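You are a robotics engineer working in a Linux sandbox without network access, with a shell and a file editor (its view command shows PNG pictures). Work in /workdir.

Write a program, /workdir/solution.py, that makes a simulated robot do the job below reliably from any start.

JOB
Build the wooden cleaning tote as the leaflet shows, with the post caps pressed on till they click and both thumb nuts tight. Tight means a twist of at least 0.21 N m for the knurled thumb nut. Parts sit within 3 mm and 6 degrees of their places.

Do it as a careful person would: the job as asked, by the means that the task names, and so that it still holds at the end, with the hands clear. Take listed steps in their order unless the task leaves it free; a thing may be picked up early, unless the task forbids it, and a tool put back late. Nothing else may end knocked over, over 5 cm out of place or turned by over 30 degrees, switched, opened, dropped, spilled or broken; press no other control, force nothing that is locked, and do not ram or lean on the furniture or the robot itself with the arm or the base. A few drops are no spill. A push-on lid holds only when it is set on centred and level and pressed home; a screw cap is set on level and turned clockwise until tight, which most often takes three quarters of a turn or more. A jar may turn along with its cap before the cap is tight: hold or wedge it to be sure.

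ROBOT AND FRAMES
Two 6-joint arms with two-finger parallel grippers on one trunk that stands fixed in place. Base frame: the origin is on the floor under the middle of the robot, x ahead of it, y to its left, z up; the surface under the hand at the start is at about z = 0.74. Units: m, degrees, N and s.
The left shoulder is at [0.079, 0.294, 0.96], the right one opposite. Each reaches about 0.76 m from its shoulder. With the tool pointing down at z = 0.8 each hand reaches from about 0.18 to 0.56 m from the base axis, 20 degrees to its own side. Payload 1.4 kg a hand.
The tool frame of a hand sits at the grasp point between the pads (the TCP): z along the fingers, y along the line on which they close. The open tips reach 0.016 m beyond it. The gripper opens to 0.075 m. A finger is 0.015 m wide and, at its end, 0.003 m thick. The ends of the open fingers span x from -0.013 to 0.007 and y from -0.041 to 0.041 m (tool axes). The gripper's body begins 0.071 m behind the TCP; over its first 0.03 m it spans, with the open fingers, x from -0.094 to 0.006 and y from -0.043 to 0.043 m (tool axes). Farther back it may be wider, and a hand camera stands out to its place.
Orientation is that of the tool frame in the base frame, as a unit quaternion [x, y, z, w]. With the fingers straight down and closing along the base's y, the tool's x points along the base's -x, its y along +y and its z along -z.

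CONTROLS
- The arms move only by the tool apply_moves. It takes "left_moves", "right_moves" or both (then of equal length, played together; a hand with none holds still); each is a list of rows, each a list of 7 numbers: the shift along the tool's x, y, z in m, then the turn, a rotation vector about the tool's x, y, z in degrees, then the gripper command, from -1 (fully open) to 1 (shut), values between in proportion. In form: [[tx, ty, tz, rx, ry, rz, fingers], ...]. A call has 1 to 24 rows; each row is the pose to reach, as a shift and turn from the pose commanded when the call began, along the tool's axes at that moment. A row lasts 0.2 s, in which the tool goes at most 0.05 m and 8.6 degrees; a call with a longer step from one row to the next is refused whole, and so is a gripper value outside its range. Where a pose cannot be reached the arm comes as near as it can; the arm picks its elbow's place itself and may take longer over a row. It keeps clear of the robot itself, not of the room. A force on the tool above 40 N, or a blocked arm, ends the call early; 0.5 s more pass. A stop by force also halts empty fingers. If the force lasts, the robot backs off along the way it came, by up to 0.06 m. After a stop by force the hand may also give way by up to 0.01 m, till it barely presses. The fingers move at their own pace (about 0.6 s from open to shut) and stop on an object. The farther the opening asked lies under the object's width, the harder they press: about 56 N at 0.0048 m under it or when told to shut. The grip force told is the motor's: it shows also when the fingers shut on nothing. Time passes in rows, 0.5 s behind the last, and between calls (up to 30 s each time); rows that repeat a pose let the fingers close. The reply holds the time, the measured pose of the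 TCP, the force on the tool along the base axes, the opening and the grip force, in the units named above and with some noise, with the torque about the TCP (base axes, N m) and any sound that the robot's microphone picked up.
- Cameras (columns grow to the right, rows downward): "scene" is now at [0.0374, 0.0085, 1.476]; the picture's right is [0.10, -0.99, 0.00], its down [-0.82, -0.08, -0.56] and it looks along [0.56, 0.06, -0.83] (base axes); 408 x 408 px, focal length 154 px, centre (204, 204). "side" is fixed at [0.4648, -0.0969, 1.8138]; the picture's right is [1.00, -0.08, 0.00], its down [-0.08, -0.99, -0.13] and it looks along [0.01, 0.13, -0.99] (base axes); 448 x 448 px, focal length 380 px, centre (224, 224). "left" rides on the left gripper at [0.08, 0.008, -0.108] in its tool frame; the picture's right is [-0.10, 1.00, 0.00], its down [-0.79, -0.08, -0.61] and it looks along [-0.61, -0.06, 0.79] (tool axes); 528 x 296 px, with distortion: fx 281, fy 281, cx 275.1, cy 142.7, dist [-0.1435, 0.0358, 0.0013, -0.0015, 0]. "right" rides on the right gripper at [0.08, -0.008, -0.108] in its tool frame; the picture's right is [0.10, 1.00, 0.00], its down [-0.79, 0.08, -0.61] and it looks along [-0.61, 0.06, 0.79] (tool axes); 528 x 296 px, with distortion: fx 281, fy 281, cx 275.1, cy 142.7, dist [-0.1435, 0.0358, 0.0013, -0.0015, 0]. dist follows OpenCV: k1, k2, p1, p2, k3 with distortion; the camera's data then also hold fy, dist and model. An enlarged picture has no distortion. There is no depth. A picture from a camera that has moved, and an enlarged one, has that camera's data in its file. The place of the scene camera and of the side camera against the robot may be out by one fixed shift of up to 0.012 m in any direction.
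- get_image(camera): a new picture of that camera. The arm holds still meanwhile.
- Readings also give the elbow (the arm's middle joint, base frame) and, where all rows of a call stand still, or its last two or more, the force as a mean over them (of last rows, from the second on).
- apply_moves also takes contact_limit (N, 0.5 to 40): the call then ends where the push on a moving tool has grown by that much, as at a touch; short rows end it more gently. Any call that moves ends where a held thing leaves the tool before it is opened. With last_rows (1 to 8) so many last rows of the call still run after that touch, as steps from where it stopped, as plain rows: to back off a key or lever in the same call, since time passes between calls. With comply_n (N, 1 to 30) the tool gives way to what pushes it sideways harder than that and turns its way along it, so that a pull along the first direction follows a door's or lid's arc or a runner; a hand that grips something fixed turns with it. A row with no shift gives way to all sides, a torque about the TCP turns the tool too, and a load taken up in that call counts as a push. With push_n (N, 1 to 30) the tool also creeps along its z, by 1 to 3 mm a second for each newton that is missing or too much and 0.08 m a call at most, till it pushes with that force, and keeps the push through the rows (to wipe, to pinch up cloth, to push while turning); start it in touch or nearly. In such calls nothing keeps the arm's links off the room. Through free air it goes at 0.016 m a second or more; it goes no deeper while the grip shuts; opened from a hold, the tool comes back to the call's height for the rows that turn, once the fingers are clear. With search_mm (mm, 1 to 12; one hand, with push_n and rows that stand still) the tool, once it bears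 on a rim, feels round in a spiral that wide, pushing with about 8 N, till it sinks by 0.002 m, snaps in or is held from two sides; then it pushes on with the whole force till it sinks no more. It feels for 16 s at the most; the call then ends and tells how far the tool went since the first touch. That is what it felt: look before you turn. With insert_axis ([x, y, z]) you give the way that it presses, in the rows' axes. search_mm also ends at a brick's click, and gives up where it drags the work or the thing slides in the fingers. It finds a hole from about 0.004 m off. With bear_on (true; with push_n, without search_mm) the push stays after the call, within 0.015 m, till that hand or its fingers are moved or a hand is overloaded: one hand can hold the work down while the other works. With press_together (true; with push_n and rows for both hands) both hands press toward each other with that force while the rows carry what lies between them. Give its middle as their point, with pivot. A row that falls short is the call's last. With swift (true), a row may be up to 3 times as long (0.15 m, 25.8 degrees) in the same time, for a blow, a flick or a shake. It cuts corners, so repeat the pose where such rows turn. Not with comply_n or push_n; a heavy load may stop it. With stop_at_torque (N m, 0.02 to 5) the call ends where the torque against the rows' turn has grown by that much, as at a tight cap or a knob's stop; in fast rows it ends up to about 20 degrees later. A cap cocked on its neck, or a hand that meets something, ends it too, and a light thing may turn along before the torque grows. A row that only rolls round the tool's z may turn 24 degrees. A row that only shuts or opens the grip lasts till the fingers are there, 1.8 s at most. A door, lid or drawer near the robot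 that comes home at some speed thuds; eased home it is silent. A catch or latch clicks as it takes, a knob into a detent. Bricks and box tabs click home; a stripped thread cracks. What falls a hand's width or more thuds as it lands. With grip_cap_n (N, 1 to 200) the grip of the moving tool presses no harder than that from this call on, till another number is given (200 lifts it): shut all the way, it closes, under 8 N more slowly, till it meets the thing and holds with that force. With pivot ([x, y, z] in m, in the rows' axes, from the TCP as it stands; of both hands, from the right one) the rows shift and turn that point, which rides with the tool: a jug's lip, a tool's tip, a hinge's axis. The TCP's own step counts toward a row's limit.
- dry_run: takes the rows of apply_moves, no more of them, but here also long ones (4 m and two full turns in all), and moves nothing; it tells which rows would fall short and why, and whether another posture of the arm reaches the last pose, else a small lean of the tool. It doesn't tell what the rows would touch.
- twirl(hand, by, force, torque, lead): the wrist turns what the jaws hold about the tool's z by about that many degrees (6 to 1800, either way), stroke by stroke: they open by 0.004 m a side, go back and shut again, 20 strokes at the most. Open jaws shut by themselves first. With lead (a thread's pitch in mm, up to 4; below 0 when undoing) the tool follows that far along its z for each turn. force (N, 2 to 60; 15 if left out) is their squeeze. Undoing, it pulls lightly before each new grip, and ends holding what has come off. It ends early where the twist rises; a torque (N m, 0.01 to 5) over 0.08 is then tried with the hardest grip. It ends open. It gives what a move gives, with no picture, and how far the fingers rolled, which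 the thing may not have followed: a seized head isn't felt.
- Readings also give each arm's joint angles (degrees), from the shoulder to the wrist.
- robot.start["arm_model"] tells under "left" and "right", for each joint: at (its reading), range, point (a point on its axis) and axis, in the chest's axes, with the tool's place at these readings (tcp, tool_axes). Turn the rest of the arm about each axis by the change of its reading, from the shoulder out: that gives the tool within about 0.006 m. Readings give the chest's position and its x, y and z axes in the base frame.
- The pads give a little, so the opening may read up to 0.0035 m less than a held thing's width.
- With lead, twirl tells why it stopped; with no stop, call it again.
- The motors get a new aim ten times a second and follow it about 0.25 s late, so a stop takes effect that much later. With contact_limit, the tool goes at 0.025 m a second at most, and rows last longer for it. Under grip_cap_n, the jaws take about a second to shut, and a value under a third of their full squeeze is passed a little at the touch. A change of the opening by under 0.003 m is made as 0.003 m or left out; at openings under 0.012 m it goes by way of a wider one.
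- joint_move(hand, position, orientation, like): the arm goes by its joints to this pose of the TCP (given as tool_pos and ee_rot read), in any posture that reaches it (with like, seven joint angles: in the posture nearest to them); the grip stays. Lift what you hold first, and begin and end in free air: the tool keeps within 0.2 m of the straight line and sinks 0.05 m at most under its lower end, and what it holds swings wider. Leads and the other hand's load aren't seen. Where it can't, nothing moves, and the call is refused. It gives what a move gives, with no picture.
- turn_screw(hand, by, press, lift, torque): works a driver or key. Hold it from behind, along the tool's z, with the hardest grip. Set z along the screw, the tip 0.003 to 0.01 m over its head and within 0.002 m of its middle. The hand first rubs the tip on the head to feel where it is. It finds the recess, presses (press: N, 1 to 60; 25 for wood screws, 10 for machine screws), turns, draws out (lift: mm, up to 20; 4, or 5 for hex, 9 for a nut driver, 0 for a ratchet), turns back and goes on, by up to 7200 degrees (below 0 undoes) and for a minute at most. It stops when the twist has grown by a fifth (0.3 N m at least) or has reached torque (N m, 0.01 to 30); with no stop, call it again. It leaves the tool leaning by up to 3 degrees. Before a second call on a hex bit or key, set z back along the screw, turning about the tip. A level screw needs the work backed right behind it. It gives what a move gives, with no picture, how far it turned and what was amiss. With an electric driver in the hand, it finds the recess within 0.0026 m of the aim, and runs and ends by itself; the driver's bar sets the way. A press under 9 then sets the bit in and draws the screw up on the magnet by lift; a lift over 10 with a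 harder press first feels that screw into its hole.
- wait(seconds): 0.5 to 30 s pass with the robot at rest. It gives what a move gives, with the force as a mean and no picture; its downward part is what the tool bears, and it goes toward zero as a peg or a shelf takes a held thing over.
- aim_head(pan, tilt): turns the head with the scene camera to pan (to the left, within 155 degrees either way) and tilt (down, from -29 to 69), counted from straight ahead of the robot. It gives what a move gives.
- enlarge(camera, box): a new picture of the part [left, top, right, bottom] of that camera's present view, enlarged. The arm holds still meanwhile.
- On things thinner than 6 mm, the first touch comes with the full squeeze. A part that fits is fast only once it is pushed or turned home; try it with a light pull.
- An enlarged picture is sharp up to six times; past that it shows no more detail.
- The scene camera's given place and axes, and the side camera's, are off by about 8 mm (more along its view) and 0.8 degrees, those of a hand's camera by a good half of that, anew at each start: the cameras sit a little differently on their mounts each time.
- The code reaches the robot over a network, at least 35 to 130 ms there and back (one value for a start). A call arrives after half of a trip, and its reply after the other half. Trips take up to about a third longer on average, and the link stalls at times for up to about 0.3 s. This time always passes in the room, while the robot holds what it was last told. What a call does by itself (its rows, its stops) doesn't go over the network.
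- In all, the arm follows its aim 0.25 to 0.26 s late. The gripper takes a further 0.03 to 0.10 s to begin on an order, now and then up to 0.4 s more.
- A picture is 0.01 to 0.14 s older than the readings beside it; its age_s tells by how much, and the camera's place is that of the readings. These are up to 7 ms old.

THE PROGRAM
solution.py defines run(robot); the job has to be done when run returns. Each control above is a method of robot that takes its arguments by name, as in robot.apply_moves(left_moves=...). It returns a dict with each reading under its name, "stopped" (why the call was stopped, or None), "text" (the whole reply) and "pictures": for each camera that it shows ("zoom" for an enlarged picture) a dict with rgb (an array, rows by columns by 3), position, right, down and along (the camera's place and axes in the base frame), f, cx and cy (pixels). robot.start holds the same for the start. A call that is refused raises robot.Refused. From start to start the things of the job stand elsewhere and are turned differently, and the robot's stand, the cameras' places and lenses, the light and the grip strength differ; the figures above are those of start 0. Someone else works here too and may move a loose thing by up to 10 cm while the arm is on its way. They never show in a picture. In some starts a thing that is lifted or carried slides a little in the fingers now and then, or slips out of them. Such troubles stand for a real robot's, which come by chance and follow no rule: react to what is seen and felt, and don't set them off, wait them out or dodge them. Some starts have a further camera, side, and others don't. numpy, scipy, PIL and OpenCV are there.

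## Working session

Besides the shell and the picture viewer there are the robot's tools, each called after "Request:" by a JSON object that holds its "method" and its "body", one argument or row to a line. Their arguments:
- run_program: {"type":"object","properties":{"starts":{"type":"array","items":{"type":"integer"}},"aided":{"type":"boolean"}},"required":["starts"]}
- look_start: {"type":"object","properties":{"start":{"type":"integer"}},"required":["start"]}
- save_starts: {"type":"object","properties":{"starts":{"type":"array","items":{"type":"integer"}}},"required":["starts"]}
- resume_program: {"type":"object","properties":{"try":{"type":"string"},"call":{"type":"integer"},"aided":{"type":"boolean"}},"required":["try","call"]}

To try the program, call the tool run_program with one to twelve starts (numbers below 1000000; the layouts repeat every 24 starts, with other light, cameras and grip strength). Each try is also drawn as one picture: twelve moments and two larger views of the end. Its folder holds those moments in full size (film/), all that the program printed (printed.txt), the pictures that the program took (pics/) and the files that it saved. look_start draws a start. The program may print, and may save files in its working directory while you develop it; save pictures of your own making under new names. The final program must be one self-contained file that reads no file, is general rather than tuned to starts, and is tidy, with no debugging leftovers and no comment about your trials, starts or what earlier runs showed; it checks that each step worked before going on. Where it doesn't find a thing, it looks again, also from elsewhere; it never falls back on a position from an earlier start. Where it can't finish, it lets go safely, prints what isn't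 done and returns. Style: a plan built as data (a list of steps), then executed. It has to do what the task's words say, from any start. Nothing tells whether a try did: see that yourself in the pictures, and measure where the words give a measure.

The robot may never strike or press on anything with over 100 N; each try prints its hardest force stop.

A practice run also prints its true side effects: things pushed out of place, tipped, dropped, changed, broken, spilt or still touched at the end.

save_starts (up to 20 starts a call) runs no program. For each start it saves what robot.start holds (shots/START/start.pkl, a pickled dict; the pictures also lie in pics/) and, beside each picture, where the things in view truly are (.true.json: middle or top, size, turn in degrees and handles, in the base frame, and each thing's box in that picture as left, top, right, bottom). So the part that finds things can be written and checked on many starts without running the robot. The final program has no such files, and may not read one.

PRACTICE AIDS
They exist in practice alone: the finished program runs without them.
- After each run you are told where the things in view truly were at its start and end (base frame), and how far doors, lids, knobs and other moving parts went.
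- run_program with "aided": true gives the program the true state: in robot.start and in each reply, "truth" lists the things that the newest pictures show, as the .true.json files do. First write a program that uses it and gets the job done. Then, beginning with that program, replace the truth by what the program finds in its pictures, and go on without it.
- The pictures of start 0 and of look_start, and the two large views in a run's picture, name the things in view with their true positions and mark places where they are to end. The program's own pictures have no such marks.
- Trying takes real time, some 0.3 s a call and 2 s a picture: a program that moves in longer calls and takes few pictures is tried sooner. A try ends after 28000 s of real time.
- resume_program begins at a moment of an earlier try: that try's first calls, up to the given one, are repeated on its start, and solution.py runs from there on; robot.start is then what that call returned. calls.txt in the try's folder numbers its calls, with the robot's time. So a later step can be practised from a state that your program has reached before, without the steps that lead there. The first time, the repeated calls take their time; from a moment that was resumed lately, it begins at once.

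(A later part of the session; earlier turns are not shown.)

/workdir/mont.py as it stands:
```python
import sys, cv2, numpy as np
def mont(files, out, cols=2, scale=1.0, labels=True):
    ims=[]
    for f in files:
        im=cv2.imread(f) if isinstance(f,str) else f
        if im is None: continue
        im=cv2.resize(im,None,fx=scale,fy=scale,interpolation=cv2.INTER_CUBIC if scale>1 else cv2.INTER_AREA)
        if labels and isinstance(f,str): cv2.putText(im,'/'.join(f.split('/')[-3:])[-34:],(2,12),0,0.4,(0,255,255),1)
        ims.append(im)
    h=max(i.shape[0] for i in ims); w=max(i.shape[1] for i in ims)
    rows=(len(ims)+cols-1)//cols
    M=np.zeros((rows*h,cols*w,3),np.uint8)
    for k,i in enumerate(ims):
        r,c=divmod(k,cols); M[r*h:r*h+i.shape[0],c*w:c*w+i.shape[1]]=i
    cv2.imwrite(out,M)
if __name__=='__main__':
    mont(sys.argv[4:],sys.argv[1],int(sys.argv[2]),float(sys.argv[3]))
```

```bash
cd /workdir && cat src/70_job.py src/80_plan.py; cat tmp/hooks.py tmp/e3.py; cat build.sh
```

```text
# ------------------------------------------------------------------ skills

PAD = np.array([[0, 0, 8 * MM]])
HOVER = 0.045


class Job:
    """The skills that the steps of the plan call for."""

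    def __init__(self, robot):
        self.robot, self.world = robot, World()
        self.arms = [Arm(robot, self.world, side) for side in SIDES]
        self.planner = Planner(self.world, self.arms)
        self.rack_home = None

    def use(self, arm):
        """Parks every arm but one."""
        for other in self.arms:
            if other is not arm:
                other.park()

    # -- looking

    def survey(self):
        """Checks what is known and looks for what is not, with the head's camera."""
        world, lens = self.world, self.robot.start["pictures"]["scene"]
        self.use(None)
        if world.head is None:
            self.robot.aim_head(pan=0, tilt=61)
        boxes = [np.add((u, v, u, v), (-0.235, -0.235, 0.235, 0.235)) * lens["f"] + lens["cx"]
                 for v in (-0.17, 0.15) for u in (-0.6, -0.2, 0.2, 0.6)]
        data = stitch([self.robot.enlarge(camera="scene", box=[round(v) for v in box])["pictures"]["zoom"]
                       for box in boxes])
        world.head = world.head or Camera(world.belief, world.floor, camera_pose(data), spread((6, 6, 9), 0.6))
        picture = Picture(data, world.head)
        if world.table_edges is None:
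            world.map_table(picture)
        for thing in world.children(world.table):
            world.track(picture, thing)
        world.find_lost(picture)
        for panel in world.children(world.rack) if world.rack.known() else ():
            world.observe(picture, panel)

    def calibrate(self):
        """Each hand's camera looks at its fingers, and at the base from postures that differ widely."""
        base = self.world.base
        for arm in self.arms:
            self.use(arm)
            views, costs = self.planner.views(arm, base.world()[:3, 3] + 0.04 * UP)
            postures, apart = backward(arm.side, views), np.full(len(views), 1.5)
            for k in range(5):
                best = np.argmax(apart - 0.3 * costs)
                apart = np.minimum(apart, norm(postures - postures[best]))
                arm.travel(views[best])
                if k == 0:
                    arm.find_fingers()
                if not self.world.track(arm.look(), base) and not base.known():
                    raise Trouble("the base is not where it was")

    def inspect(self, arm, thing):
        """Makes sure of a thing under the hand, and of its neighbours."""
        world, place = self.world, thing.world()[:3, 3]
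        picture = arm.look()
        root = thing if thing.parent is world.table else thing.parent
        near = [t for t in world.children(world.table) if t.kind != "leaflet" and t is not root
                and norm(t.world()[:3, 3] - place) < 0.1 + t.shape.ball()[1]]
        seen = [world.track(picture, t) for t in [root] + near]
        if False in seen:
            world.find_lost(picture)
            raise Trouble("something has been moved")
        if thing.kind in HANDLING and not world.observe(arm.look(place, thing.shape.ball()[1] + 0.02), thing):
            raise Trouble(f"the {thing.kind} cannot be made out")

    def check_load(self, arm, picture=None):
        """Measures how the part sits in the fingers."""
        part = arm.load()
        if abs(arm.gap() - HANDLING[part.kind].width) > min(4 * MM, 0.6 * HANDLING[part.kind].width):
            part.parent = None
            raise Trouble(f"the {part.kind} is not in the fingers")
        picture = picture or arm.look(part.world()[:3, 3], part.shape.ball()[1] + 0.01)
        for mm, deg in ((0.3, 0.3), (5, 8)):
            axes = adjoint(inverse(part.T))
            part.loosen(axes @ spread((mm, mm / 20, mm), (deg / 10, deg, deg / 10)) @ axes.T)
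            if self.world.observe(picture, part) is not False:
                return
        raise Trouble(f"the {part.kind} cannot be made out in the fingers")

    # -- taking and setting down

    def seize(self, arm, thing, grasp, opening):
        """Goes to a thing, looks at it and shuts the fingers on it."""
        self.use(arm)
        arm.opening = opening
        planned = thing.world() @ grasp
        arm.travel(raised(planned, HOVER))
        self.inspect(arm, thing)
        T = thing.world() @ grasp
        if norm(T[:3, 3] - planned[:3, 3]) > 0.012 or norm(to_twist(inverse(T) @ planned)[3:]) > 10 * DEG:
            raise Trouble(f"the {thing.kind} stands otherwise than was thought")
        arm.settle(raised(T, HOVER - 5 * MM), PAD, 2.5 * MM, 6 * MM)
        arm.glide(raised(T, 1.5 * MM), GENTLE)
        if not arm.settle(T, PAD, 1.2 * MM, 1.2 * MM, 5) and norm(arm.miss(T, PAD)).max() > 5 * MM:
            raise Trouble(f"the fingers do not get to the {thing.kind}")
        arm.grip(0)

    def take(self, carry):
        arm, part, way = carry.arm, carry.thing, HANDLING[carry.thing.kind]
        self.seize(arm, part, carry.grasp, way.opening)
        off = to_twist(inverse(arm.tool.world()) @ part.world() @ carry.grasp) * (1, 0, 1, 0, 1, 0)
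        axes = adjoint(carry.hold)
        part.attach(arm.tool, from_twist(off) @ inverse(carry.hold), axes @ spread((1.5, 0.3, 1.5), (0.7, 2, 0.7)) @ axes.T)
        arm.rise(way.lift + 5 * MM)
        self.check_load(arm)

    def let_go(self, arm, opening):
        arm.grip(opening)
        arm.rise(HOVER + 5 * MM)

    def put_down(self, arm, spot):
        """Stands the held part on a free spot of the table."""
        part = arm.load()
        way = HANDLING[part.kind]
        arm.travel(raised(spot, way.lift) @ inverse(part.T))
        self.check_load(arm)
        T, foot = spot @ inverse(part.T), apply(part.T, part.shape.bounds()[0][None] * UP)
        arm.glide(raised(T, 8 * MM))
        arm.settle(raised(T, 6 * MM), np.vstack([PAD, foot]), 2 * MM, 3 * MM, 3)
        arm.follow([raised(arm.command, -arm.miss(T, foot)[0, 2] - 4 * MM)], GENTLE)
        self.world.set_down(part, part.world(), KINDS[part.kind].rests[0], 2, 3)
        self.let_go(arm, way.opening)
        if not self.world.track(arm.look(spot[:3, 3], part.shape.ball()[1] + 0.025), part):
            raise Trouble(f"the {part.kind} did not stay where it was set down")

    def move_aside(self, part, seat=None):
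        carry, spot = self.planner.ferry(part, seat)
        self.take(carry)
        self.put_down(carry.arm, spot)

    def haul(self, fixture, haul, opening, handle=None):
        """Clears the way for the base or the rack and moves it."""
        arm = haul.arm
        self.planner.reserved.append(outline(fixture.shape, haul.path))
        try:
            for part in haul.blockers:
                self.move_aside(part)
        finally:
            self.planner.reserved.pop()
        self.seize(arm, handle or fixture, inverse(handle.T) @ haul.grasp if handle else haul.grasp, opening)
        grasp, start = inverse(fixture.world()) @ arm.tool.world(), fixture.world()
        path = [between(start, haul.path[-1], share) @ grasp for share in np.linspace(0, 1, 9)]
        lift = 4 * MM if fixture is self.world.base else 0
        arm.settle(raised(path[0], lift), PAD, 3 * MM, 2 * MM, 4)
        bias = inverse(arm.aim(raised(path[0], lift))) @ arm.command
        arm.follow([arm.aim(raised(T, lift)) @ bias for T in path[1:]], STEADY)
        arm.settle(raised(path[-1], lift), PAD, 4 * MM, 3 * MM, 3)
        arm.settle(raised(arm.tool.world(), -lift), PAD, 4 * MM, MM, 3)
        self.world.set_down(fixture, arm.tool.world() @ inverse(grasp), fixture.rest, 6, 4)
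        self.let_go(arm, opening)
        if not self.world.track(arm.look(), fixture):
            raise Trouble(f"the {fixture.kind} is not where it was set down")

    def draw_rack_near(self):
        if self.rack_home is None:
            self.rack_home = self.world.rack.world()
            self.planner.reserved = [footprint(self.world.rack)]
        haul, handle = self.planner.rack_haul()
        if haul:
            self.haul(self.world.rack, haul, HANDLING["panel"].opening, handle)

    def bring_base(self, seats):
        haul = self.planner.base_haul(seats)
        if haul:
            self.haul(self.world.base, haul, 0.04)

    # -- putting in

    def fetch(self, seat):
        """Takes a part for a seat, by way of a free spot if no arm can bring one straight there."""
        planner = self.planner
        carry = planner.carry(seat)
        if seat.kind != "panel" and (carry is None or carry.cost > 3.5):
            part = min(planner.loose(seat.kind), key=lambda t: norm(t.world()[:3, 3] - self.world.base.world()[:3, 3]))
            self.move_aside(part, seat)
            carry = planner.carry(seat)
        if carry is None or np.isinf(carry.cost):
            raise Trouble(f"no {seat.kind} can be brought to its place")
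        self.take(carry)
        return carry.arm

    def install(self, seat):
        arm = self.fetch(seat)
        Insertion(self, arm, seat).run()


class Insertion:
    """Puts the part that an arm holds into its seat."""

    def __init__(self, job, arm, seat):
        self.job, self.world, self.arm, self.seat = job, job.world, arm, seat
        self.part, self.way = arm.load(), HANDLING[seat.kind]
        self.turn = job.planner.placings(arm, seat, inverse(self.part.T)[None], self.part)[1][0]
        low, high = self.part.shape.bounds()
        self.feet = np.array([(x * (high[0] - high[1]), 0, low[2]) for x in (-1, 1)])

    def goal(self, height, offset=np.eye(4)):
        """The tool's pose with the part at a height over its seat."""
        return self.world.base.world() @ self.seat.T @ raised(offset, height) @ self.turn @ inverse(self.part.T)

    def points(self):
        return apply(self.part.T, self.feet)

    def heights(self):
        return self.arm.miss(self.goal(0), self.points())[:, 2]

    def sight(self):
        """Measures the part against the base in one enlarged picture."""
        world, arm = self.world, self.arm
        picture = arm.look(apply(self.part.world(), self.feet).mean(0), self.part.shape.ball()[1] + 0.03)
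        self.job.check_load(arm, picture)
        world.base.loosen(resting_spread(world.base.T, 0.3, 0.1))
        if not world.track(picture, world.base):
            raise Trouble("the base cannot be made out")

    def approach(self):
        arm, height = self.arm, self.way.entry + 0.025
        space = arm.space()
        offsets = min(self.seat.ways_in, key=lambda way: space.effort(np.array([self.goal(height, T) for T in way])).sum())
        arm.travel(self.goal(height, offsets[0]))
        if not self.world.track(arm.look(), self.world.base):
            raise Trouble("the base is not where it was")
        self.sight()
        for offset in [*offsets, np.eye(4)]:
            height = max(height - 0.009, self.way.entry + 7 * MM)
            arm.glide(self.goal(height, offset), GENTLE)
            arm.settle(self.goal(height, offset), self.points(), 1.2 * MM, 3 * MM, 4)

    def work_down(self, floor, stalls):
        """Lowers the part to a height under a light push, circling wherever it sticks."""
        arm, stalled = self.arm, 0
        level = self.heights().mean()
        bias = arm.command @ inverse(arm.aim(self.goal(level)))
        while self.heights().max() > floor + 1.2 * MM:
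            before = self.heights().mean()
            if stalled > stalls:
                return False
            target = max(before - (0.012 if stalled == 0 and before < self.way.entry - 4 * MM else 0), min(floor, before)) - 5 * MM
            target = min(target, before - 8 * MM)
            angles = np.linspace(0, 2 * np.pi, 9)[:-1] if stalled else []
            radius = (0.5 + stalled) * MM
            offsets = [shift(radius * np.cos(a), radius * np.sin(a)) for a in angles] + [np.eye(4)]
            rows = [bias @ arm.aim(self.goal(h)) for h in np.linspace(level, target, 4)[1:]]
            arm.send(rows + [bias @ arm.aim(self.goal(target, offset)) for offset in offsets])
            level = target
            stalled = 0 if self.heights().mean() < before - 3.5 * MM else stalled + 1
        return True

    def enter(self):
        arm, entry = self.arm, self.way.entry
        for _ in range(8):
            self.sight()
            arm.settle(self.goal(entry + 3 * MM), self.points(), 0.5 * MM, 1.5 * MM)
            above = arm.command
            if self.work_down(entry - 4.5 * MM, 3):
                return
            arm.follow([raised(above, 7 * MM)], GENTLE)
        raise Trouble(f"the {self.seat.kind} does not find its opening")

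    def lowest(self):
        """How far down the hand can take the part."""
        heights = np.arange(self.way.release, -MM, -2 * MM)
        space = Space(self.world, self.arm.tool, self.way.width + 0.016, but=[self.part])
        room = space.room(backward(self.arm.side, np.array([self.goal(h) for h in heights])))[0]
        return max(heights[room < 8 * MM], default=0) if self.seat.kind == "panel" else 0

    def run(self):
        arm, part = self.arm, self.part
        self.approach()
        self.enter()
        self.work_down(self.lowest(), 4)
        part.seat = self.seat.T
        part.attach(self.world.base, self.seat.T @ self.turn, spread((0.7, 0.7, 5), (1, 1, 2)))
        self.job.let_go(arm, self.way.width + 0.016)
        picture = arm.look()
        self.world.observe(picture, self.world.base)
        self.world.observe(picture, part)


# -------------------------------------------------------------------- plan

def place(x, y, z, yaw=0):
    return shift(x * MM, y * MM, z * MM) @ turn("z", yaw * DEG)


BETWEEN_PILLARS = [[place(0, y, 0, yaw), place(0, 0, 0, yaw)] for y in (-45, 45) for yaw in (-25, 25)]
POSTS = [Seat(f"corner post {k + 1}", "post", None, place(x, y, 50)) for k, (x, y) in enumerate(CORNERS)]
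DIVIDER = Seat("yellow divider", "panel", "yellow", place(0, 0, 52, 90), BETWEEN_PILLARS)
SIDE_PANELS = [Seat(f"white side panel {k + 1}", "panel", "white", place(x / 2, y, 52), [[place(x / 8, 0, 0)]])
               for k, (x, y) in enumerate(CORNERS)]
END_PANELS = [Seat(f"blue end panel {k + 1}", "panel", "blue", place(x, 0, 52, 90)) for k, x in enumerate((110, -110))]
CAPS = [Seat(f"post cap {k + 1}", "cap", None, place(x, y, 101)) for k, (x, y) in enumerate(CORNERS)]
BAR = Seat("handle bar", "bar", None, place(0, 0, 172, 90))
NUTS = [Seat(f"thumb nut {k + 1}", "nut", None, place(x, y, 186.5)) for k, (x, y) in enumerate(MIDDLES)]
SEATS = [*POSTS, DIVIDER, *SIDE_PANELS, *END_PANELS, *CAPS, BAR, *NUTS]

Step = namedtuple("Step", "name skill arguments")
PLAN = [
    Step("find the parts", Job.survey, ()),
    Step("calibrate the arms", Job.calibrate, ()),
    Step("draw the rack within reach", Job.draw_rack_near, ()),
    Step("set the base within reach", Job.bring_base, (SEATS,)),
    *[Step("put in the " + seat.name, Job.install, (seat,)) for seat in SEATS],
]


def run(robot):
    job = Job(robot)
    for step in PLAN:
        step.skill(job, *step.arguments)


# ==== dev hooks
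import sys, time, pickle, os, traceback
np.set_printoptions(precision=1, suppress=True, linewidth=220)
DEV = dict(n=0, t=0.0, truth=[], job=None, t0=time.time(), calls=0)
def log(*a): print('[%4d %4.0f]' % (DEV['calls'], DEV['t']), *a)
class Spy:
    def __init__(s, r): s.r = r; s.start = r.start; s.Refused = r.Refused
    def __getattr__(s, k):
        def f(**kw):
            rep = getattr(s.r, k)(**kw); DEV['calls'] += 1
            DEV['t'] = rep.get('t', DEV['t']); DEV['truth'] = rep.get('truth') or DEV['truth']
            extra = [l for l in rep['text'].split('\n') if k in ('apply_moves', 'twirl', 'wait') and l.strip() and not l.startswith(('left', 'right', 'chest', 'head', 't:', 'truth'))]
            if rep.get('stopped') or extra: log('REPLY', k, rep.get('stopped'), extra)
            return rep
        return f
def truth_err(thing):
    if not DEV['truth'] or not thing.known(): return ''
    c = apply(thing.world(), thing.shape.ball()[0])
    ts = [t for t in DEV['truth'] if thing.kind in t['name']]
    if not ts: return ''
    t = min(ts, key=lambda t: norm(c - t['centre']))
    return 'err %s tilt %s' % ((c - t['centre']) * 1e3, t['tilt']) if norm(c - t['centre']) < .03 else 'err far'
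def overlay(pic, items, bad):
    im = np.ascontiguousarray((255 * (np.clip(pic.rgb[:, :, ::-1], 0, 255) / 255.) ** .75).astype(np.uint8))
    k = 1.5 if im.shape[1] < 600 else 1
    im = cv2.resize(im, None, fx=k, fy=k, interpolation=cv2.INTER_CUBIC)
    for fit, T in items:
        for u in ((pic.project(apply(T, fit.visible(T, 1200)[0])) + .5) * k).astype(int): im[u[1], u[0]] = (0, 0, 255) if bad else (0, 255, 0)
    return im
_best = Fit.best
def best(s, twists=None):
    m = _best(s, twists); DEV['fit'] = (s, m); return m
Fit.best = best
_observe = World.observe
def observe(s, pic, thing, whole=False):
    DEV['fit'] = (None, None); before = inverse(pic.camera.world()) @ thing.world()
    r = _observe(s, pic, thing, whole); f, m = DEV['fit']; DEV['n'] += 1
    if m is not None:
        log('  see#%d' % DEV['n'], thing.kind, r, 's%.2f e%d su%.0f' % (m.score, m.evidence, f.surprise(m)), f.colour(m.T, ()), 'd', to_twist(inverse(before) @ m.T) / ([MM] * 3 + [DEG] * 3), truth_err(thing))
        cv2.imwrite('o%04d.jpg' % DEV['n'], overlay(pic, [(f, m.T)], not r), [cv2.IMWRITE_JPEG_QUALITY, 80])
    else: log('  see', thing.kind, r)
    return r
World.observe = observe
def traced(cls, name, show=lambda s, a, r: ''):
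    fn = getattr(cls, name)
    def w(s, *a, **k):
        t = time.process_time(); r = fn(s, *a, **k); log(' ' + name, show(s, a, r), '(%.1f)' % (time.process_time() - t)); return r
    setattr(cls, name, w)
def where(arm):
    T = arm.tool.world(); return '%s p%s q%s' % (arm.side[0], (T[:3, 3] * 1e3).round(), (arm.tool.q / DEG).round())
traced(Arm, 'swing', lambda s, a, r: where(s))
traced(Arm, 'grip', lambda s, a, r: '%.1f' % (s.gap() * 1e3))
traced(Arm, 'settle', lambda s, a, r: '%s %s' % (r, (s.miss(a[0], a[1]) * 1e3).ravel()))
traced(Planner, 'carry', lambda s, a, r: r and '%.1f %s' % (r.cost, r.arm.side))
traced(Planner, 'ferry', lambda s, a, r: '%s %.1f %s %s' % (a[0].kind, r[0].cost, r[0].arm.side, r[1][:2, 3] * 1e3))
traced(Insertion, 'work_down', lambda s, a, r: '%s %s' % (r, s.heights() * 1e3))
_send = Arm.send
def send(s, commands, **o):
    _send(s, commands, **o)
    ins = DEV.get('ins')
    if ins and ins.arm is s and s.load():
        e = apply(inverse(ins.world.base.world() @ ins.seat.T), apply(s.tool.world(), ins.points())) - apply(ins.turn, ins.feet)
        lag = (s.command[:3, 3] - s.read()[:3, 3]) * 1e3
        log('    .%d' % len(commands), (e[:1 + (ins.feet[0, 0] != 0)] * 1e3).ravel(), 'lag', lag, 'F', np.array(s.reply[s.side + '_ft_force']))
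Arm.send = send
_ins = Insertion.run
def ins_run(s):
    DEV['ins'] = s
    try: _ins(s)
    finally: DEV['ins'] = None
Insertion.run = ins_run
def steps(job, plan):
    for step in plan:
        log('STEP', step.name, 'real %.0f cpu %.0f' % (time.time() - DEV['t0'], time.process_time()))
        for k in range(3):
            try:
                step.skill(job, *step.arguments); break
            except Trouble as e:
                log('TROUBLE', e)
                if any(a.load() for a in job.arms): return
        else: return
def run(robot):
    sys.stdout = open('out.txt', 'w', buffering=1)
    try: experiment(Job(Spy(robot)))
    except Exception: traceback.print_exc(file=sys.stdout)
    log('END real %.0f cpu %.0f' % (time.time() - DEV['t0'], time.process_time()))
_observe2 = World.observe
def observe2(s, pic, thing, whole=False):
    r = _observe2(s, pic, thing, whole); f, m = DEV['fit']
    if r and DEV.get('keep') and pic.camera is not s.head:
        pickle.dump(dict(kind=thing.kind, held=isinstance(thing.parent, Tool), seated=thing.parent is s.base, rgb=pic.raw, f=pic.f, c=pic.centre + .5, dist=pic.dist, covered=pic.covered, T=m.T,
                         kids=[(c.kind, c.seat) for c in s.children(thing)] if whole else [],
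                         others=[(t.kind, inverse(pic.camera.world()) @ t.world()) for t in s.things if t.known() and t is not thing and t.kind in KINDS and not (whole and t.parent is thing)]), open('k%04d.pkl' % DEV['n'], 'wb'))
    return r
World.observe = observe2
_pic = Picture.__init__
def pic_init(s, data, camera): _pic(s, data, camera); s.raw = data['rgb']
Picture.__init__ = pic_init
def seated_truth(job):
    log('TRUTH', [(t['name'][-4:], t['foot_top_z'], t['tilt']) for t in DEV['truth'] if t['foot_top_z'][0] > .747 or t['tilt'] > 3])
def cap_test(job, seat, mode):
    arm = job.fetch(seat); ins = Insertion(job, arm, seat); DEV['ins'] = ins; part = ins.part
    ins.approach(); ins.sight()
    arm.settle(ins.goal(12 * MM), ins.points(), 0.5 * MM, 1.5 * MM)
    for k in range(5): arm.send([raised(arm.command, -3 * MM)]); 
    arm.look(); seated_truth(job)
    if mode == 0:
        for n in (8, 15, 22, 30):
            arm.send([arm.command] * 15, push_n=n); log('push', n, arm.reply['text'][-300:].replace('\n', ' | ') if n == 8 else '')
            arm.look(); seated_truth(job)
    elif mode == 1:
        arm.send([arm.command] * 3, push_n=30, search_mm=3); arm.look(); seated_truth(job)
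    else:
        for k in range(10):
            arm.send([raised(arm.command, -5 * MM)])
            if 'click' in arm.reply['text']: break
        arm.look(); seated_truth(job)
        for k in range(k + 2): arm.send([raised(arm.command, 5 * MM)])
    DEV['ins'] = None
    part.seat = seat.T; part.attach(job.world.base, seat.T @ ins.turn, spread((0.7, 0.7, 3), (1, 1, .1)))
    job.let_go(arm, .046); pic = arm.look(); job.world.track(pic, job.world.base); job.world.observe(arm.look(part.world()[:3, 3], .03), part); seated_truth(job)
def nut_test(job, seat):
    arm = job.fetch(seat); ins = Insertion(job, arm, seat); DEV['ins'] = ins; part = ins.part
    ins.approach(); ins.sight()
    arm.settle(ins.goal(15 * MM), ins.points(), 0.5 * MM, 1.5 * MM)
    for k in range(4): arm.send([raised(arm.command, -3 * MM)]); 
    arm.look(); seated_truth(job)
    for k in range(3):
        arm.note(job.robot.twirl(hand=arm.side, by=900, force=15, torque=0.3, lead=1.25)); arm.command = arm.read(); log('twirl', ins.heights() * 1e3, arm.gap(), where(arm))
        arm.look(); log([t for t in DEV['truth'] if 'nut' in t['name']])
    DEV['ins'] = None
    part.seat = seat.T; part.attach(job.world.base, seat.T @ ins.turn, spread((0.7, 0.7, 3), (1, 1, .1)))
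    job.let_go(arm, .046); pic = arm.look(); job.world.track(pic, job.world.base); job.world.observe(arm.look(part.world()[:3, 3], .03), part); seated_truth(job)
def experiment(job):
    DEV['keep'] = True
    steps(job, PLAN[:4] + [PLAN[4], PLAN[5], PLAN[7]])
    seated_truth(job)
    steps(job, [Step('cap', cap_test, (CAPS[k], m)) for k, m in ((0, 0), (1, 1), (3, 2))])
    steps(job, [Step('bar', Job.install, (BAR,))]); seated_truth(job)
    steps(job, [Step('nut', nut_test, (s,)) for s in NUTS])
#!/bin/bash
# usage: build.sh [extra dev files...]
cd /workdir; cat src/*.py "$@" > solution.py; python3 -m py_compile solution.py && echo built $(wc -l < solution.py)
```

View /workdir/start0/pics/000_side.png

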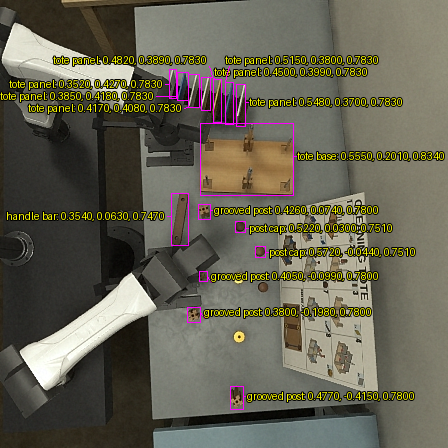

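```bash
cd /workdir && ls runs | tail -8; ls runs/011_start8 | grep -v '^[ko]0' ; grep -n "STEP\|TROUBLE\|REPLY\|TRUTH" runs/011_start8/out.txt | grep -v "stops so far" | cut -c1-220 | head -70
```

```text
008_start2
008_start7
009_start2
009_start7
010_start0
010_start5
011_start5
011_start8
calls.txt
film
film.png
out.txt
pics
printed.txt
solution.py
1:[   0    0] STEP find the parts real 0 cpu 0
25:[  11   11] STEP calibrate the arms real 35 cpu 28
53:[  47   94] STEP draw the rack within reach real 77 cpu 32
54:[  47   94] STEP set the base within reach real 77 cpu 32
80:[  86  157] STEP put in the corner post 1 real 120 cpu 35
122:[ 120  197] STEP put in the corner post 2 real 156 cpu 37
165:[ 155  244] STEP put in the corner post 4 real 196 cpu 40
191:[ 176  285] TROUBLE something has been moved
234:[ 209  324] TRUTH [('post', [0.75, 0.83], 0), ('post', [0.75, 0.83], 0), ('post', [0.75, 0.83], 0)]
235:[ 209  324] STEP cap real 255 cpu 46
272:[ 238  359] TRUTH [('post', [0.75, 0.83], 0), ('post', [0.75, 0.83], 0), ('post', [0.75, 0.83], 0), (' cap', [0.831, 0.854], 3)]
273:[ 239  363] REPLY apply_moves None ['heard: snap']
276:[ 240  363] TRUTH [('post', [0.75, 0.83], 0), ('post', [0.75, 0.83], 0), ('post', [0.75, 0.83], 0), (' cap', [0.83, 0.853], 3)]
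279:[ 242  366] TRUTH [('post', [0.75, 0.83], 0), ('post', [0.75, 0.83], 0), ('post', [0.75, 0.83], 0), (' cap', [0.83, 0.853], 2)]
282:[ 244  370] TRUTH [('post', [0.75, 0.83], 0), ('post', [0.75, 0.83], 0), ('post', [0.75, 0.83], 0), (' cap', [0.83, 0.853], 2)]
285:[ 246  374] TRUTH [('post', [0.75, 0.83], 0), ('post', [0.75, 0.83], 0), ('post', [0.75, 0.83], 0), (' cap', [0.83, 0.853], 1)]
287:[ 247  374] TROUBLE the arm was stopped: stopped in row 1 (right hand): the force on the tool passed its limit at 40 N (the readings are from after the stop); the commanded pose is now the measured one
354:[ 282  412] TRUTH [('post', [0.75, 0.83], 0), ('post', [0.75, 0.83], 0), ('post', [0.75, 0.83], 0), (' cap', [0.852, 0.875], 2), (' cap', [0.83, 0.852], 0)]
358:[ 284  416] TRUTH [('post', [0.75, 0.83], 0), ('post', [0.75, 0.83], 0), ('post', [0.75, 0.83], 0), (' cap', [0.852, 0.875], 1), (' cap', [0.83, 0.852], 0)]
362:[ 286  420] TRUTH [('post', [0.75, 0.83], 0), ('post', [0.75, 0.83], 0), ('post', [0.75, 0.83], 0), (' cap', [0.852, 0.875], 1), (' cap', [0.83, 0.852], 0)]
366:[ 288  423] TRUTH [('post', [0.75, 0.83], 0), ('post', [0.75, 0.83], 0), ('post', [0.75, 0.83], 0), (' cap', [0.852, 0.875], 2), (' cap', [0.83, 0.852], 0)]
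370:[ 290  427] TRUTH [('post', [0.75, 0.83], 0), ('post', [0.75, 0.83], 0), ('post', [0.75, 0.83], 0), (' cap', [0.852, 0.875], 2), (' cap', [0.83, 0.852], 0)]
372:[ 291  428] TROUBLE the arm was stopped: stopped in row 1 (right hand): the force on the tool passed its limit at 40 N (the readings are from after the stop); the commanded pose is now the measured one
441:[ 326  466] TRUTH [('post', [0.75, 0.83], 0), ('post', [0.75, 0.83], 0), ('post', [0.75, 0.83], 0), (' cap', [0.735, 0.773], 90), (' cap', [0.848, 0.874], 6), (' cap', [0.83, 0.852], 0)]
445:[ 328  470] TRUTH [('post', [0.75, 0.83], 0), ('post', [0.75, 0.83], 0), ('post', [0.75, 0.83], 0), (' cap', [0.735, 0.773], 90), (' cap', [0.848, 0.874], 6), (' cap', [0.83, 0.852], 0)]
449:[ 330  473] TRUTH [('post', [0.75, 0.83], 0), ('post', [0.75, 0.83], 0), ('post', [0.75, 0.83], 0), (' cap', [0.735, 0.773], 90), (' cap', [0.848, 0.874], 6), (' cap', [0.83, 0.852], 0)]
453:[ 332  477] TRUTH [('post', [0.75, 0.83], 0), ('post', [0.75, 0.83], 0), ('post', [0.75, 0.83], 0), (' cap', [0.735, 0.773], 90), (' cap', [0.848, 0.874], 6), (' cap', [0.83, 0.852], 0)]
457:[ 334  481] TRUTH [('post', [0.75, 0.83], 0), ('post', [0.75, 0.83], 0), ('post', [0.75, 0.83], 0), (' cap', [0.735, 0.773], 90), (' cap', [0.848, 0.875], 7), (' cap', [0.83, 0.852], 0)]
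464:[ 338  484] TRUTH [('post', [0.75, 0.83], 0), ('post', [0.75, 0.83], 0), ('post', [0.75, 0.83], 0), (' cap', [0.735, 0.773], 90), (' cap', [0.74, 0.762], 180), (' cap', [0.83, 0.852], 0)]
465:[ 338  484] STEP cap real 419 cpu 54
488:[ 351  503] TROUBLE the base is not where it was
489:[ 351  503] STEP bar real 433 cpu 56
491:[ 351  503] TROUBLE no arm can move a bar to a free spot
492:[ 351  503] TRUTH [('post', [0.75, 0.83], 0), ('post', [0.75, 0.83], 0), ('post', [0.75, 0.83], 0), (' cap', [0.735, 0.773], 90), (' cap', [0.74, 0.762], 180), (' cap', [0.83, 0.852], 0)]
493:[ 351  503] STEP nut real 433 cpu 56
495:[ 351  503] TROUBLE no arm can move a nut to a free spot
```

```bash
cd /workdir && sed -n 262,287p runs/011_start8/out.txt | cut -c1-170; echo; awk '/STEP bar/,/STEP nut/' runs/011_start5/out.txt | grep -v "stops so far" | cut -c1-150 | tail -n +20 | awk 'NR<=34 || NR>150' | head -120
```

```text
[ 229  352]   see#100 base True s0.84 e683 su2 wood d [ 0.1  0.8 -1.6 -0.2 -0.  -0.2] err [ 5.7 -8.5  5. ] tilt 0
[ 230  353]     .1 [-1.2 -0.7 14.4] lag [ 1.3 -1.  -2.8] F [-6.8 -7.6 -1.1]
[ 231  354]     .1 [-1.3  0.  13.5] lag [ 1.3 -1.9 -3.8] F [5.4 4.6 1.6]
[ 232  355]     .1 [ 0.4  0.3 11.2] lag [ 1.  -1.1 -2.6] F [5.3 5.2 1.8]
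[ 232  355]  settle True [ 0.3 -0.4 -0.8  0.3 -0.4 -0.8] (0.0)
[ 233  356]     .1 [-0.6 -0.9  7.3] lag [ 2.3 -2.1 -1.7] F [-1.   0.   2.6]
[ 234  356]     .1 [0.5 0.2 5.5] lag [ 1.1 -0.9 -2.9] F [1.  1.1 3. ]
[ 235  357]     .1 [-0.2 -0.2  5. ] lag [ 1.6 -1.6 -5.5] F [1.6 2.  2.8]
[ 236  358]     .1 [0.1 0.  4.8] lag [ 1.3 -1.2 -8.3] F [-8.9 -8.1  1.7]
[ 237  359]     .1 [0.1 0.3 3.9] lag [  1.1  -1.3 -10.4] F [-5.9 -4.7  3.3]
[ 238  359] TRUTH [('post', [0.75, 0.83], 0), ('post', [0.75, 0.83], 0), ('post', [0.75, 0.83], 0), (' cap', [0.831, 0.854], 3)]
[ 239  363] REPLY apply_moves None ['heard: snap']
[ 239  363]     .15 [-1.3 -1.   1.9] lag [0. 0. 0.] F [ 3.7  1.4 12.8]
[ 239  363] push 8 s: [42.4, 49.9, 0.0, 61.9, 63.0, 91.9, 87.1] | right_elbow: [0.2239, -0.15, 1.1301] | right joints allow a turn about the tool's z of: [30.0, -210.0] |
[ 240  363] TRUTH [('post', [0.75, 0.83], 0), ('post', [0.75, 0.83], 0), ('post', [0.75, 0.83], 0), (' cap', [0.83, 0.853], 3)]
[ 241  366]     .15 [-1.  -0.3  0.8] lag [0. 0. 0.] F [ 0.  0. 14.]
[ 241  366] push 15 
[ 242  366] TRUTH [('post', [0.75, 0.83], 0), ('post', [0.75, 0.83], 0), ('post', [0.75, 0.83], 0), (' cap', [0.83, 0.853], 2)]
[ 243  370]     .15 [-1.7 -0.6 -1.2] lag [0. 0. 0.] F [-1.3 -3.3 21.5]
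[ 243  370] push 22 
[ 244  370] TRUTH [('post', [0.75, 0.83], 0), ('post', [0.75, 0.83], 0), ('post', [0.75, 0.83], 0), (' cap', [0.83, 0.853], 2)]
[ 245  374]     .15 [-2.4 -1.4 -5.1] lag [0. 0. 0.] F [-5.8 -7.2 28.1]
[ 245  374] push 30 
[ 246  374] TRUTH [('post', [0.75, 0.83], 0), ('post', [0.75, 0.83], 0), ('post', [0.75, 0.83], 0), (' cap', [0.83, 0.853], 1)]
[ 247  374] REPLY apply_moves stopped in row 1 (right hand): the force on the tool passed its limit at 40 N (the readings are from after the stop); the commanded pose is 
[ 247  374] TROUBLE the arm was stopped: stopped in row 1 (right hand): the force on the tool passed its limit at 40 N (the readings are from after the stop); the command

[ 363  524]   see#141 bar True s0.87 e241 su1 brown d [ 0.1  0.  -0.1  0.   0.   0.1] err [ 7.6 -1.7 -1.8] tilt 1
[ 363  524]   see#142 base True s0.64 e306 su1 wood d [-0.2  0.   0.3 -0.   0.1 -0. ] err [ 2.7 -5.6  0.7] tilt 0
[ 364  526]     .2 [-0.  -0.3 42.1 -0.  -0.4 41.7] lag [-0.1  0.5 -1. ] F [ 0.7 -0.1  1.6]
[ 364  526]  settle True [ 0.  -0.3  1.1  0.  -0.4  0.7] (0.0)
[ 365  527]     .3 [-0.4  0.8 30.9 -0.4  0.9 30.4] lag [ 0.2 -0.7  1.3] F [ 5.1 -3.9  2.1]
[ 365  527]  settle True [-0.4  0.8 -1.1 -0.4  0.9 -1.6] (0.0)
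[ 366  527]   see#143 bar True s0.87 e240 su1 brown d [ 0.2  0.  -0.  -0.   0.1  0. ] err [ 7.9  0.2 -1. ] tilt 1
[ 366  527]   see#144 base True s0.66 e350 su23 wood d [-2.3  3.2  0.   0.3  0.6 -0.8] err [ 3.2 -5.8  0.7] tilt 0
[ 367  528]     .1 [-1.2 -1.5 29.8 -1.2 -0.5 29.4] lag [0.7 0.5 0.4] F [-3.4  3.3 -1.1]
[ 368  529]     .1 [ 0.   0.4 26.9  0.   0.6 27. ] lag [ 0.5 -0.3  1.8] F [ 0.2 -1.  -0.6]
[ 369  530]     .1 [-0.1  0.6 27.3 -0.1  0.6 27. ] lag [ 0.6 -0.7  2.4] F [-1.   1.9 -1.3]
[ 370  531]     .1 [-0.3  0.4 28.3 -0.3  0.4 28. ] lag [ 0.9 -1.   2. ] F [-1.1  0.2 -0.8]
[ 371  532]     .1 [ 0.2 -0.1 27.9  0.2 -0.8 27.8] lag [ 0.6 -0.5  2.2] F [ 3.9 -2.   0.8]
[ 372  532]     .1 [ 0.1  1.1 27.6  0.1  0.6 27.5] lag [ 0.5 -1.4  2.6] F [ 3.2 -2.3  0.4]
[ 372  532]  settle False [ 0.1  1.1 -0.4  0.1  0.6 -0.5] (0.0)
[ 373  534]     .4 [-0.1  0.6 23.8 -0.1 -0.2 25. ] lag [ 1.  -0.8 -2. ] F [ 1.6 -0.8  2.4]
[ 374  537]     .12 [ 0.1  0.5 23.3  0.1 -0.1 24.9] lag [ 0.9 -0.9 -4.8] F [0.  0.8 4. ]
[ 375  540]     .12 [-0.   0.4 23.2 -0.  -0.4 24.8] lag [ 0.9 -0.7 -5. ] F [-0.1 -0.1  3.7]
[ 376  543]     .12 [ 0.4  1.1 23.2  0.4  0.2 24.6] lag [ 0.5 -1.3 -5. ] F [ 1.7 -1.   6.8]
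[ 376  543]  work_down False [23.2 24.6] (0.1)
[ 377  544]     .4 [ 0.2  1.9 34.8  0.2  1.4 35.5] lag [ 0.6 -2.3  2.3] F [-1.9 -0.8 -3.5]
[ 378  544]   see#145 bar True s0.86 e241 su5 brown d [-0.2  0.  -0.  -0.   0.6  0.1] err [ 5.9 -0.6 -1.4] tilt 1
[ 378  544]   see#146 base True s0.78 e451 su9 wood d [-1.5  1.5  0.7  0.1  0.1 -0.8] err [ 3.7 -5.3  0.7] tilt 0
[ 379  545]     .1 [-0.  -1.8 32.  -0.  -1.1 32.2] lag [ 0.4 -0.7 -0.1] F [ 4.5 -0.5  2.2]
[ 380  546]     .1 [-0.2 -0.4 29.  -0.2  0.1 29. ] lag [ 0.6 -0.9 -0.1] F [-0.3 -1.  -0.4]
[ 380  546]  settle True [-0.2 -0.4  1.  -0.2  0.1  1. ] (0.0)
[ 381  547]     .4 [ 0.  -0.4 23.3  0.   0.  23.5] lag [ 0.5 -0.8 -2.4] F [ 0.4 -0.6  3.4]
[ 382  548]     .4 [-0.2 -0.8 23.1 -0.2 -0.4 23.3] lag [ 0.6 -0.3 -7.9] F [ 3.1 -1.   7.9]
[ 383  552]     .12 [ 0.2 -0.6 22.5  0.2 -0.3 24.1] lag [ 0.5 -0.6 -7.9] F [-0.4 -0.3  5.1]
[ 384  554]     .12 [ 1.5 -0.8 22.3  1.5 -0.5 24.2] lag [-0.8 -0.4 -7.8] F [-3.   1.1  4.1]
[ 385  558]     .12 [ 3.3 -0.7 22.3  3.3 -0.9 24.8] lag [-2.5 -0.2 -8. ] F [ 0.  -1.1  5.5]
[ 385  558]  work_down False [22.3 24.7] (0.1)
[ 386  559]     .7 [ 0.8  1.2 34.2  0.8  0.9 34.5] lag [-0.1 -2.1  1.9] F [-6.5  3.3 -3.3]
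[ 387  559]   see#147 bar True s0.80 e223 su16 brown d [-0.2 -0.   0.  -0.   1.2  0.1] err [ 6.  -1.7 -2. ] tilt 2
```

```bash
cd /workdir/runs/011_start5 && python3 ../../mont.py /workdir/tmp/m.png 2 1 o0143.jpg o0144.jpg o0146.jpg $(ls o01[5-9]*.jpg | tail -2 | head -1) && grep -n "see#.*base" out.txt | tail -14 | cut -c1-140; awk '/STEP bar/,/STEP nut/' out.txt | grep -v "stops so far" | cut -c1-150 | tail -22
```

```text
380:[ 331  489]   see#135 base True s0.79 e1364 su2 wood d [-0.7 -0.7 -0.8 -0.2 -0.1 -0. ] err [6.4 1.7 0.4] tilt 0
429:[ 362  524]   see#140 base True s0.64 e338 su4 wood d [-2.2 -0.5  0.6  0.1  0.4 -0.3] err [ 2.6 -5.7  0.6] tilt 0
431:[ 363  524]   see#142 base True s0.64 e306 su1 wood d [-0.2  0.   0.3 -0.   0.1 -0. ] err [ 2.7 -5.6  0.7] tilt 0
439:[ 366  527]   see#144 base True s0.66 e350 su23 wood d [-2.3  3.2  0.   0.3  0.6 -0.8] err [ 3.2 -5.8  0.7] tilt 0
465:[ 378  544]   see#146 base True s0.78 e451 su9 wood d [-1.5  1.5  0.7  0.1  0.1 -0.8] err [ 3.7 -5.3  0.7] tilt 0
485:[ 387  559]   see#148 base True s0.80 e472 su6 wood d [ 0.   0.8 -0.  -0.2 -0.2 -0.6] err [ 4.3 -4.7  0.7] tilt 0
513:[ 400  578]   see#150 base True s0.82 e492 su3 wood d [ 0.3  0.5  0.7  0.1 -0.2 -0.5] err [ 4.4 -4.3  0.7] tilt 0
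537:[ 411  594]   see#152 base True s0.81 e481 su2 wood d [-1.3  1.5  0.3  0.1 -0.  -0.2] err [ 4.6 -4.   0.7] tilt 0
563:[ 423  611]   see#154 base True s0.81 e475 su1 wood d [ 0.   0.6  0.5  0.1 -0.1 -0.3] err [ 4.6 -3.8  0.7] tilt 0
590:[ 435  623]   see#155 base True s0.83 e208 su3 wood d [ 0.4  0.9  0.5  0.3 -0.  -0.5] err [ 4.5 -3.6  0.7] tilt 0
598:[ 437  629]   see#158 base False s0.23 e-51 su13 None d [ 2.4  0.6 -1.1 -0.   0.2  0. ] err [ 4.4 -3.6  0.6] tilt 0
599:[ 437  629]   see#159 base True s0.67 e256 su14 None d [-6.   4.1  2.7  0.9  0.7 -2.3] err [6.8 1.8 1.3] tilt 0
615:[ 448  647]   see#162 base False s0.67 e706 su5 brown d [ 2.  -0.8 -0.5  0.   0.1 -0.1] err [6.8 1.7 1.3] tilt 0
616:[ 448  647]   see#163 base False s0.68 e727 su1 brown d [ 1.9 -0.7 -0.8  0.1  0.2  0. ] err [6.8 1.7 1.3] tilt 0
[ 422  611]     .4 [-0.1 -0.6 34.3 -0.1 -0.6 34.8] lag [ 1.  -1.8  3.9] F [-0.1  0.4 -2. ]
[ 423  611]   see#153 bar True s0.86 e253 su0 brown d [-0.   0.   0.  -0.   0.1  0. ] err [ 5.3 -1.1 -1.9] tilt 1
[ 423  611]   see#154 base True s0.81 e475 su1 wood d [ 0.   0.6  0.5  0.1 -0.1 -0.3] err [ 4.6 -3.8  0.7] tilt 0
[ 424  612]     .1 [ 1.4 -1.2 33.1  1.4 -0.5 33.6] lag [-0.4 -1.2  0.2] F [ 4.8 -2.9  2.4]
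[ 425  613]     .1 [-1.  -0.6 26.4 -1.  -1.5 26.2] lag [ 1.  -0.4  3.2] F [-5.3  3.7 -4. ]
[ 426  614]     .1 [ 0.5  0.6 27.3  0.5  0.5 26.9] lag [ 0.2 -1.1  3.6] F [-1.4  0.6 -1.4]
[ 427  615]     .1 [ 0.7  0.2 27.7  0.7  0.2 27.4] lag [-0.3 -1.2  3.8] F [-2.5  0.2 -1.4]
[ 428  616]     .1 [ 0.6 -0.4 28.   0.6 -0.5 28.3] lag [-0.7 -0.8  3.6] F [ 6.5 -4.   2.1]
[ 429  616]     .1 [ 0.2 -0.2 27.9  0.2 -0.3 28. ] lag [-0.7 -0.7  3.7] F [ 0.3  0.  -0.2]
[ 429  616]  settle False [ 0.2 -0.2 -0.1  0.2 -0.3 -0. ] (0.0)
[ 430  618]     .4 [-0.9 -0.4 22.8 -0.9 -0.5 22.7] lag [ 0.4 -0.5  0.9] F [ 2.  -1.1  1.4]
[ 431  619]     .4 [-0.7  1.3 18.  -0.7  0.8 18. ] lag [ 0.2 -2.   0.5] F [-0.3  0.6  0. ]
[ 431  619]  work_down True [18. 18.] (0.0)
[ 432  620]     .4 [-1.2  0.4  0.9 -1.2 -0.2  0.9] lag [ 0.8 -1.1  0.7] F [-0.4  0.4  0.2]
[ 432  620]  work_down True [0.9 0.9] (0.0)
[ 433  621]     .1 [ 108.2  -63.  -136.2  -13.1   58.9 -136.6] lag [-0.2  0.1  0.8] F [ 3.3 -1.3  0.5]
[ 433  621]  grip 41.9 (0.0)
[ 434  623]     .7 [106.8 -62.7 -90.3 -14.7  59.3 -90.5] lag [ 0.1 -0.7  3.8] F [ 0.8 -0.2 -0.8]
[ 435  623]   see#155 base True s0.83 e208 su3 wood d [ 0.4  0.9  0.5  0.3 -0.  -0.5] err [ 4.5 -3.6  0.7] tilt 0
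[ 435  623]   see#156 bar True s0.97 e148 su1 brown d [ 0.1 -0.1 -0.7  0.   1.1 -0. ] err [ 6.8 -2.5 -2.3] tilt 0
[ 435  623] TRUTH [('post', [0.75, 0.83], 0), ('post', [0.75, 0.83], 0), ('post', [0.75, 0.83], 0), (' bar', [0.905, 0.919], 0), (' cap', [0.83, 0.852
[ 435  623] STEP nut real 508 cpu 63
```

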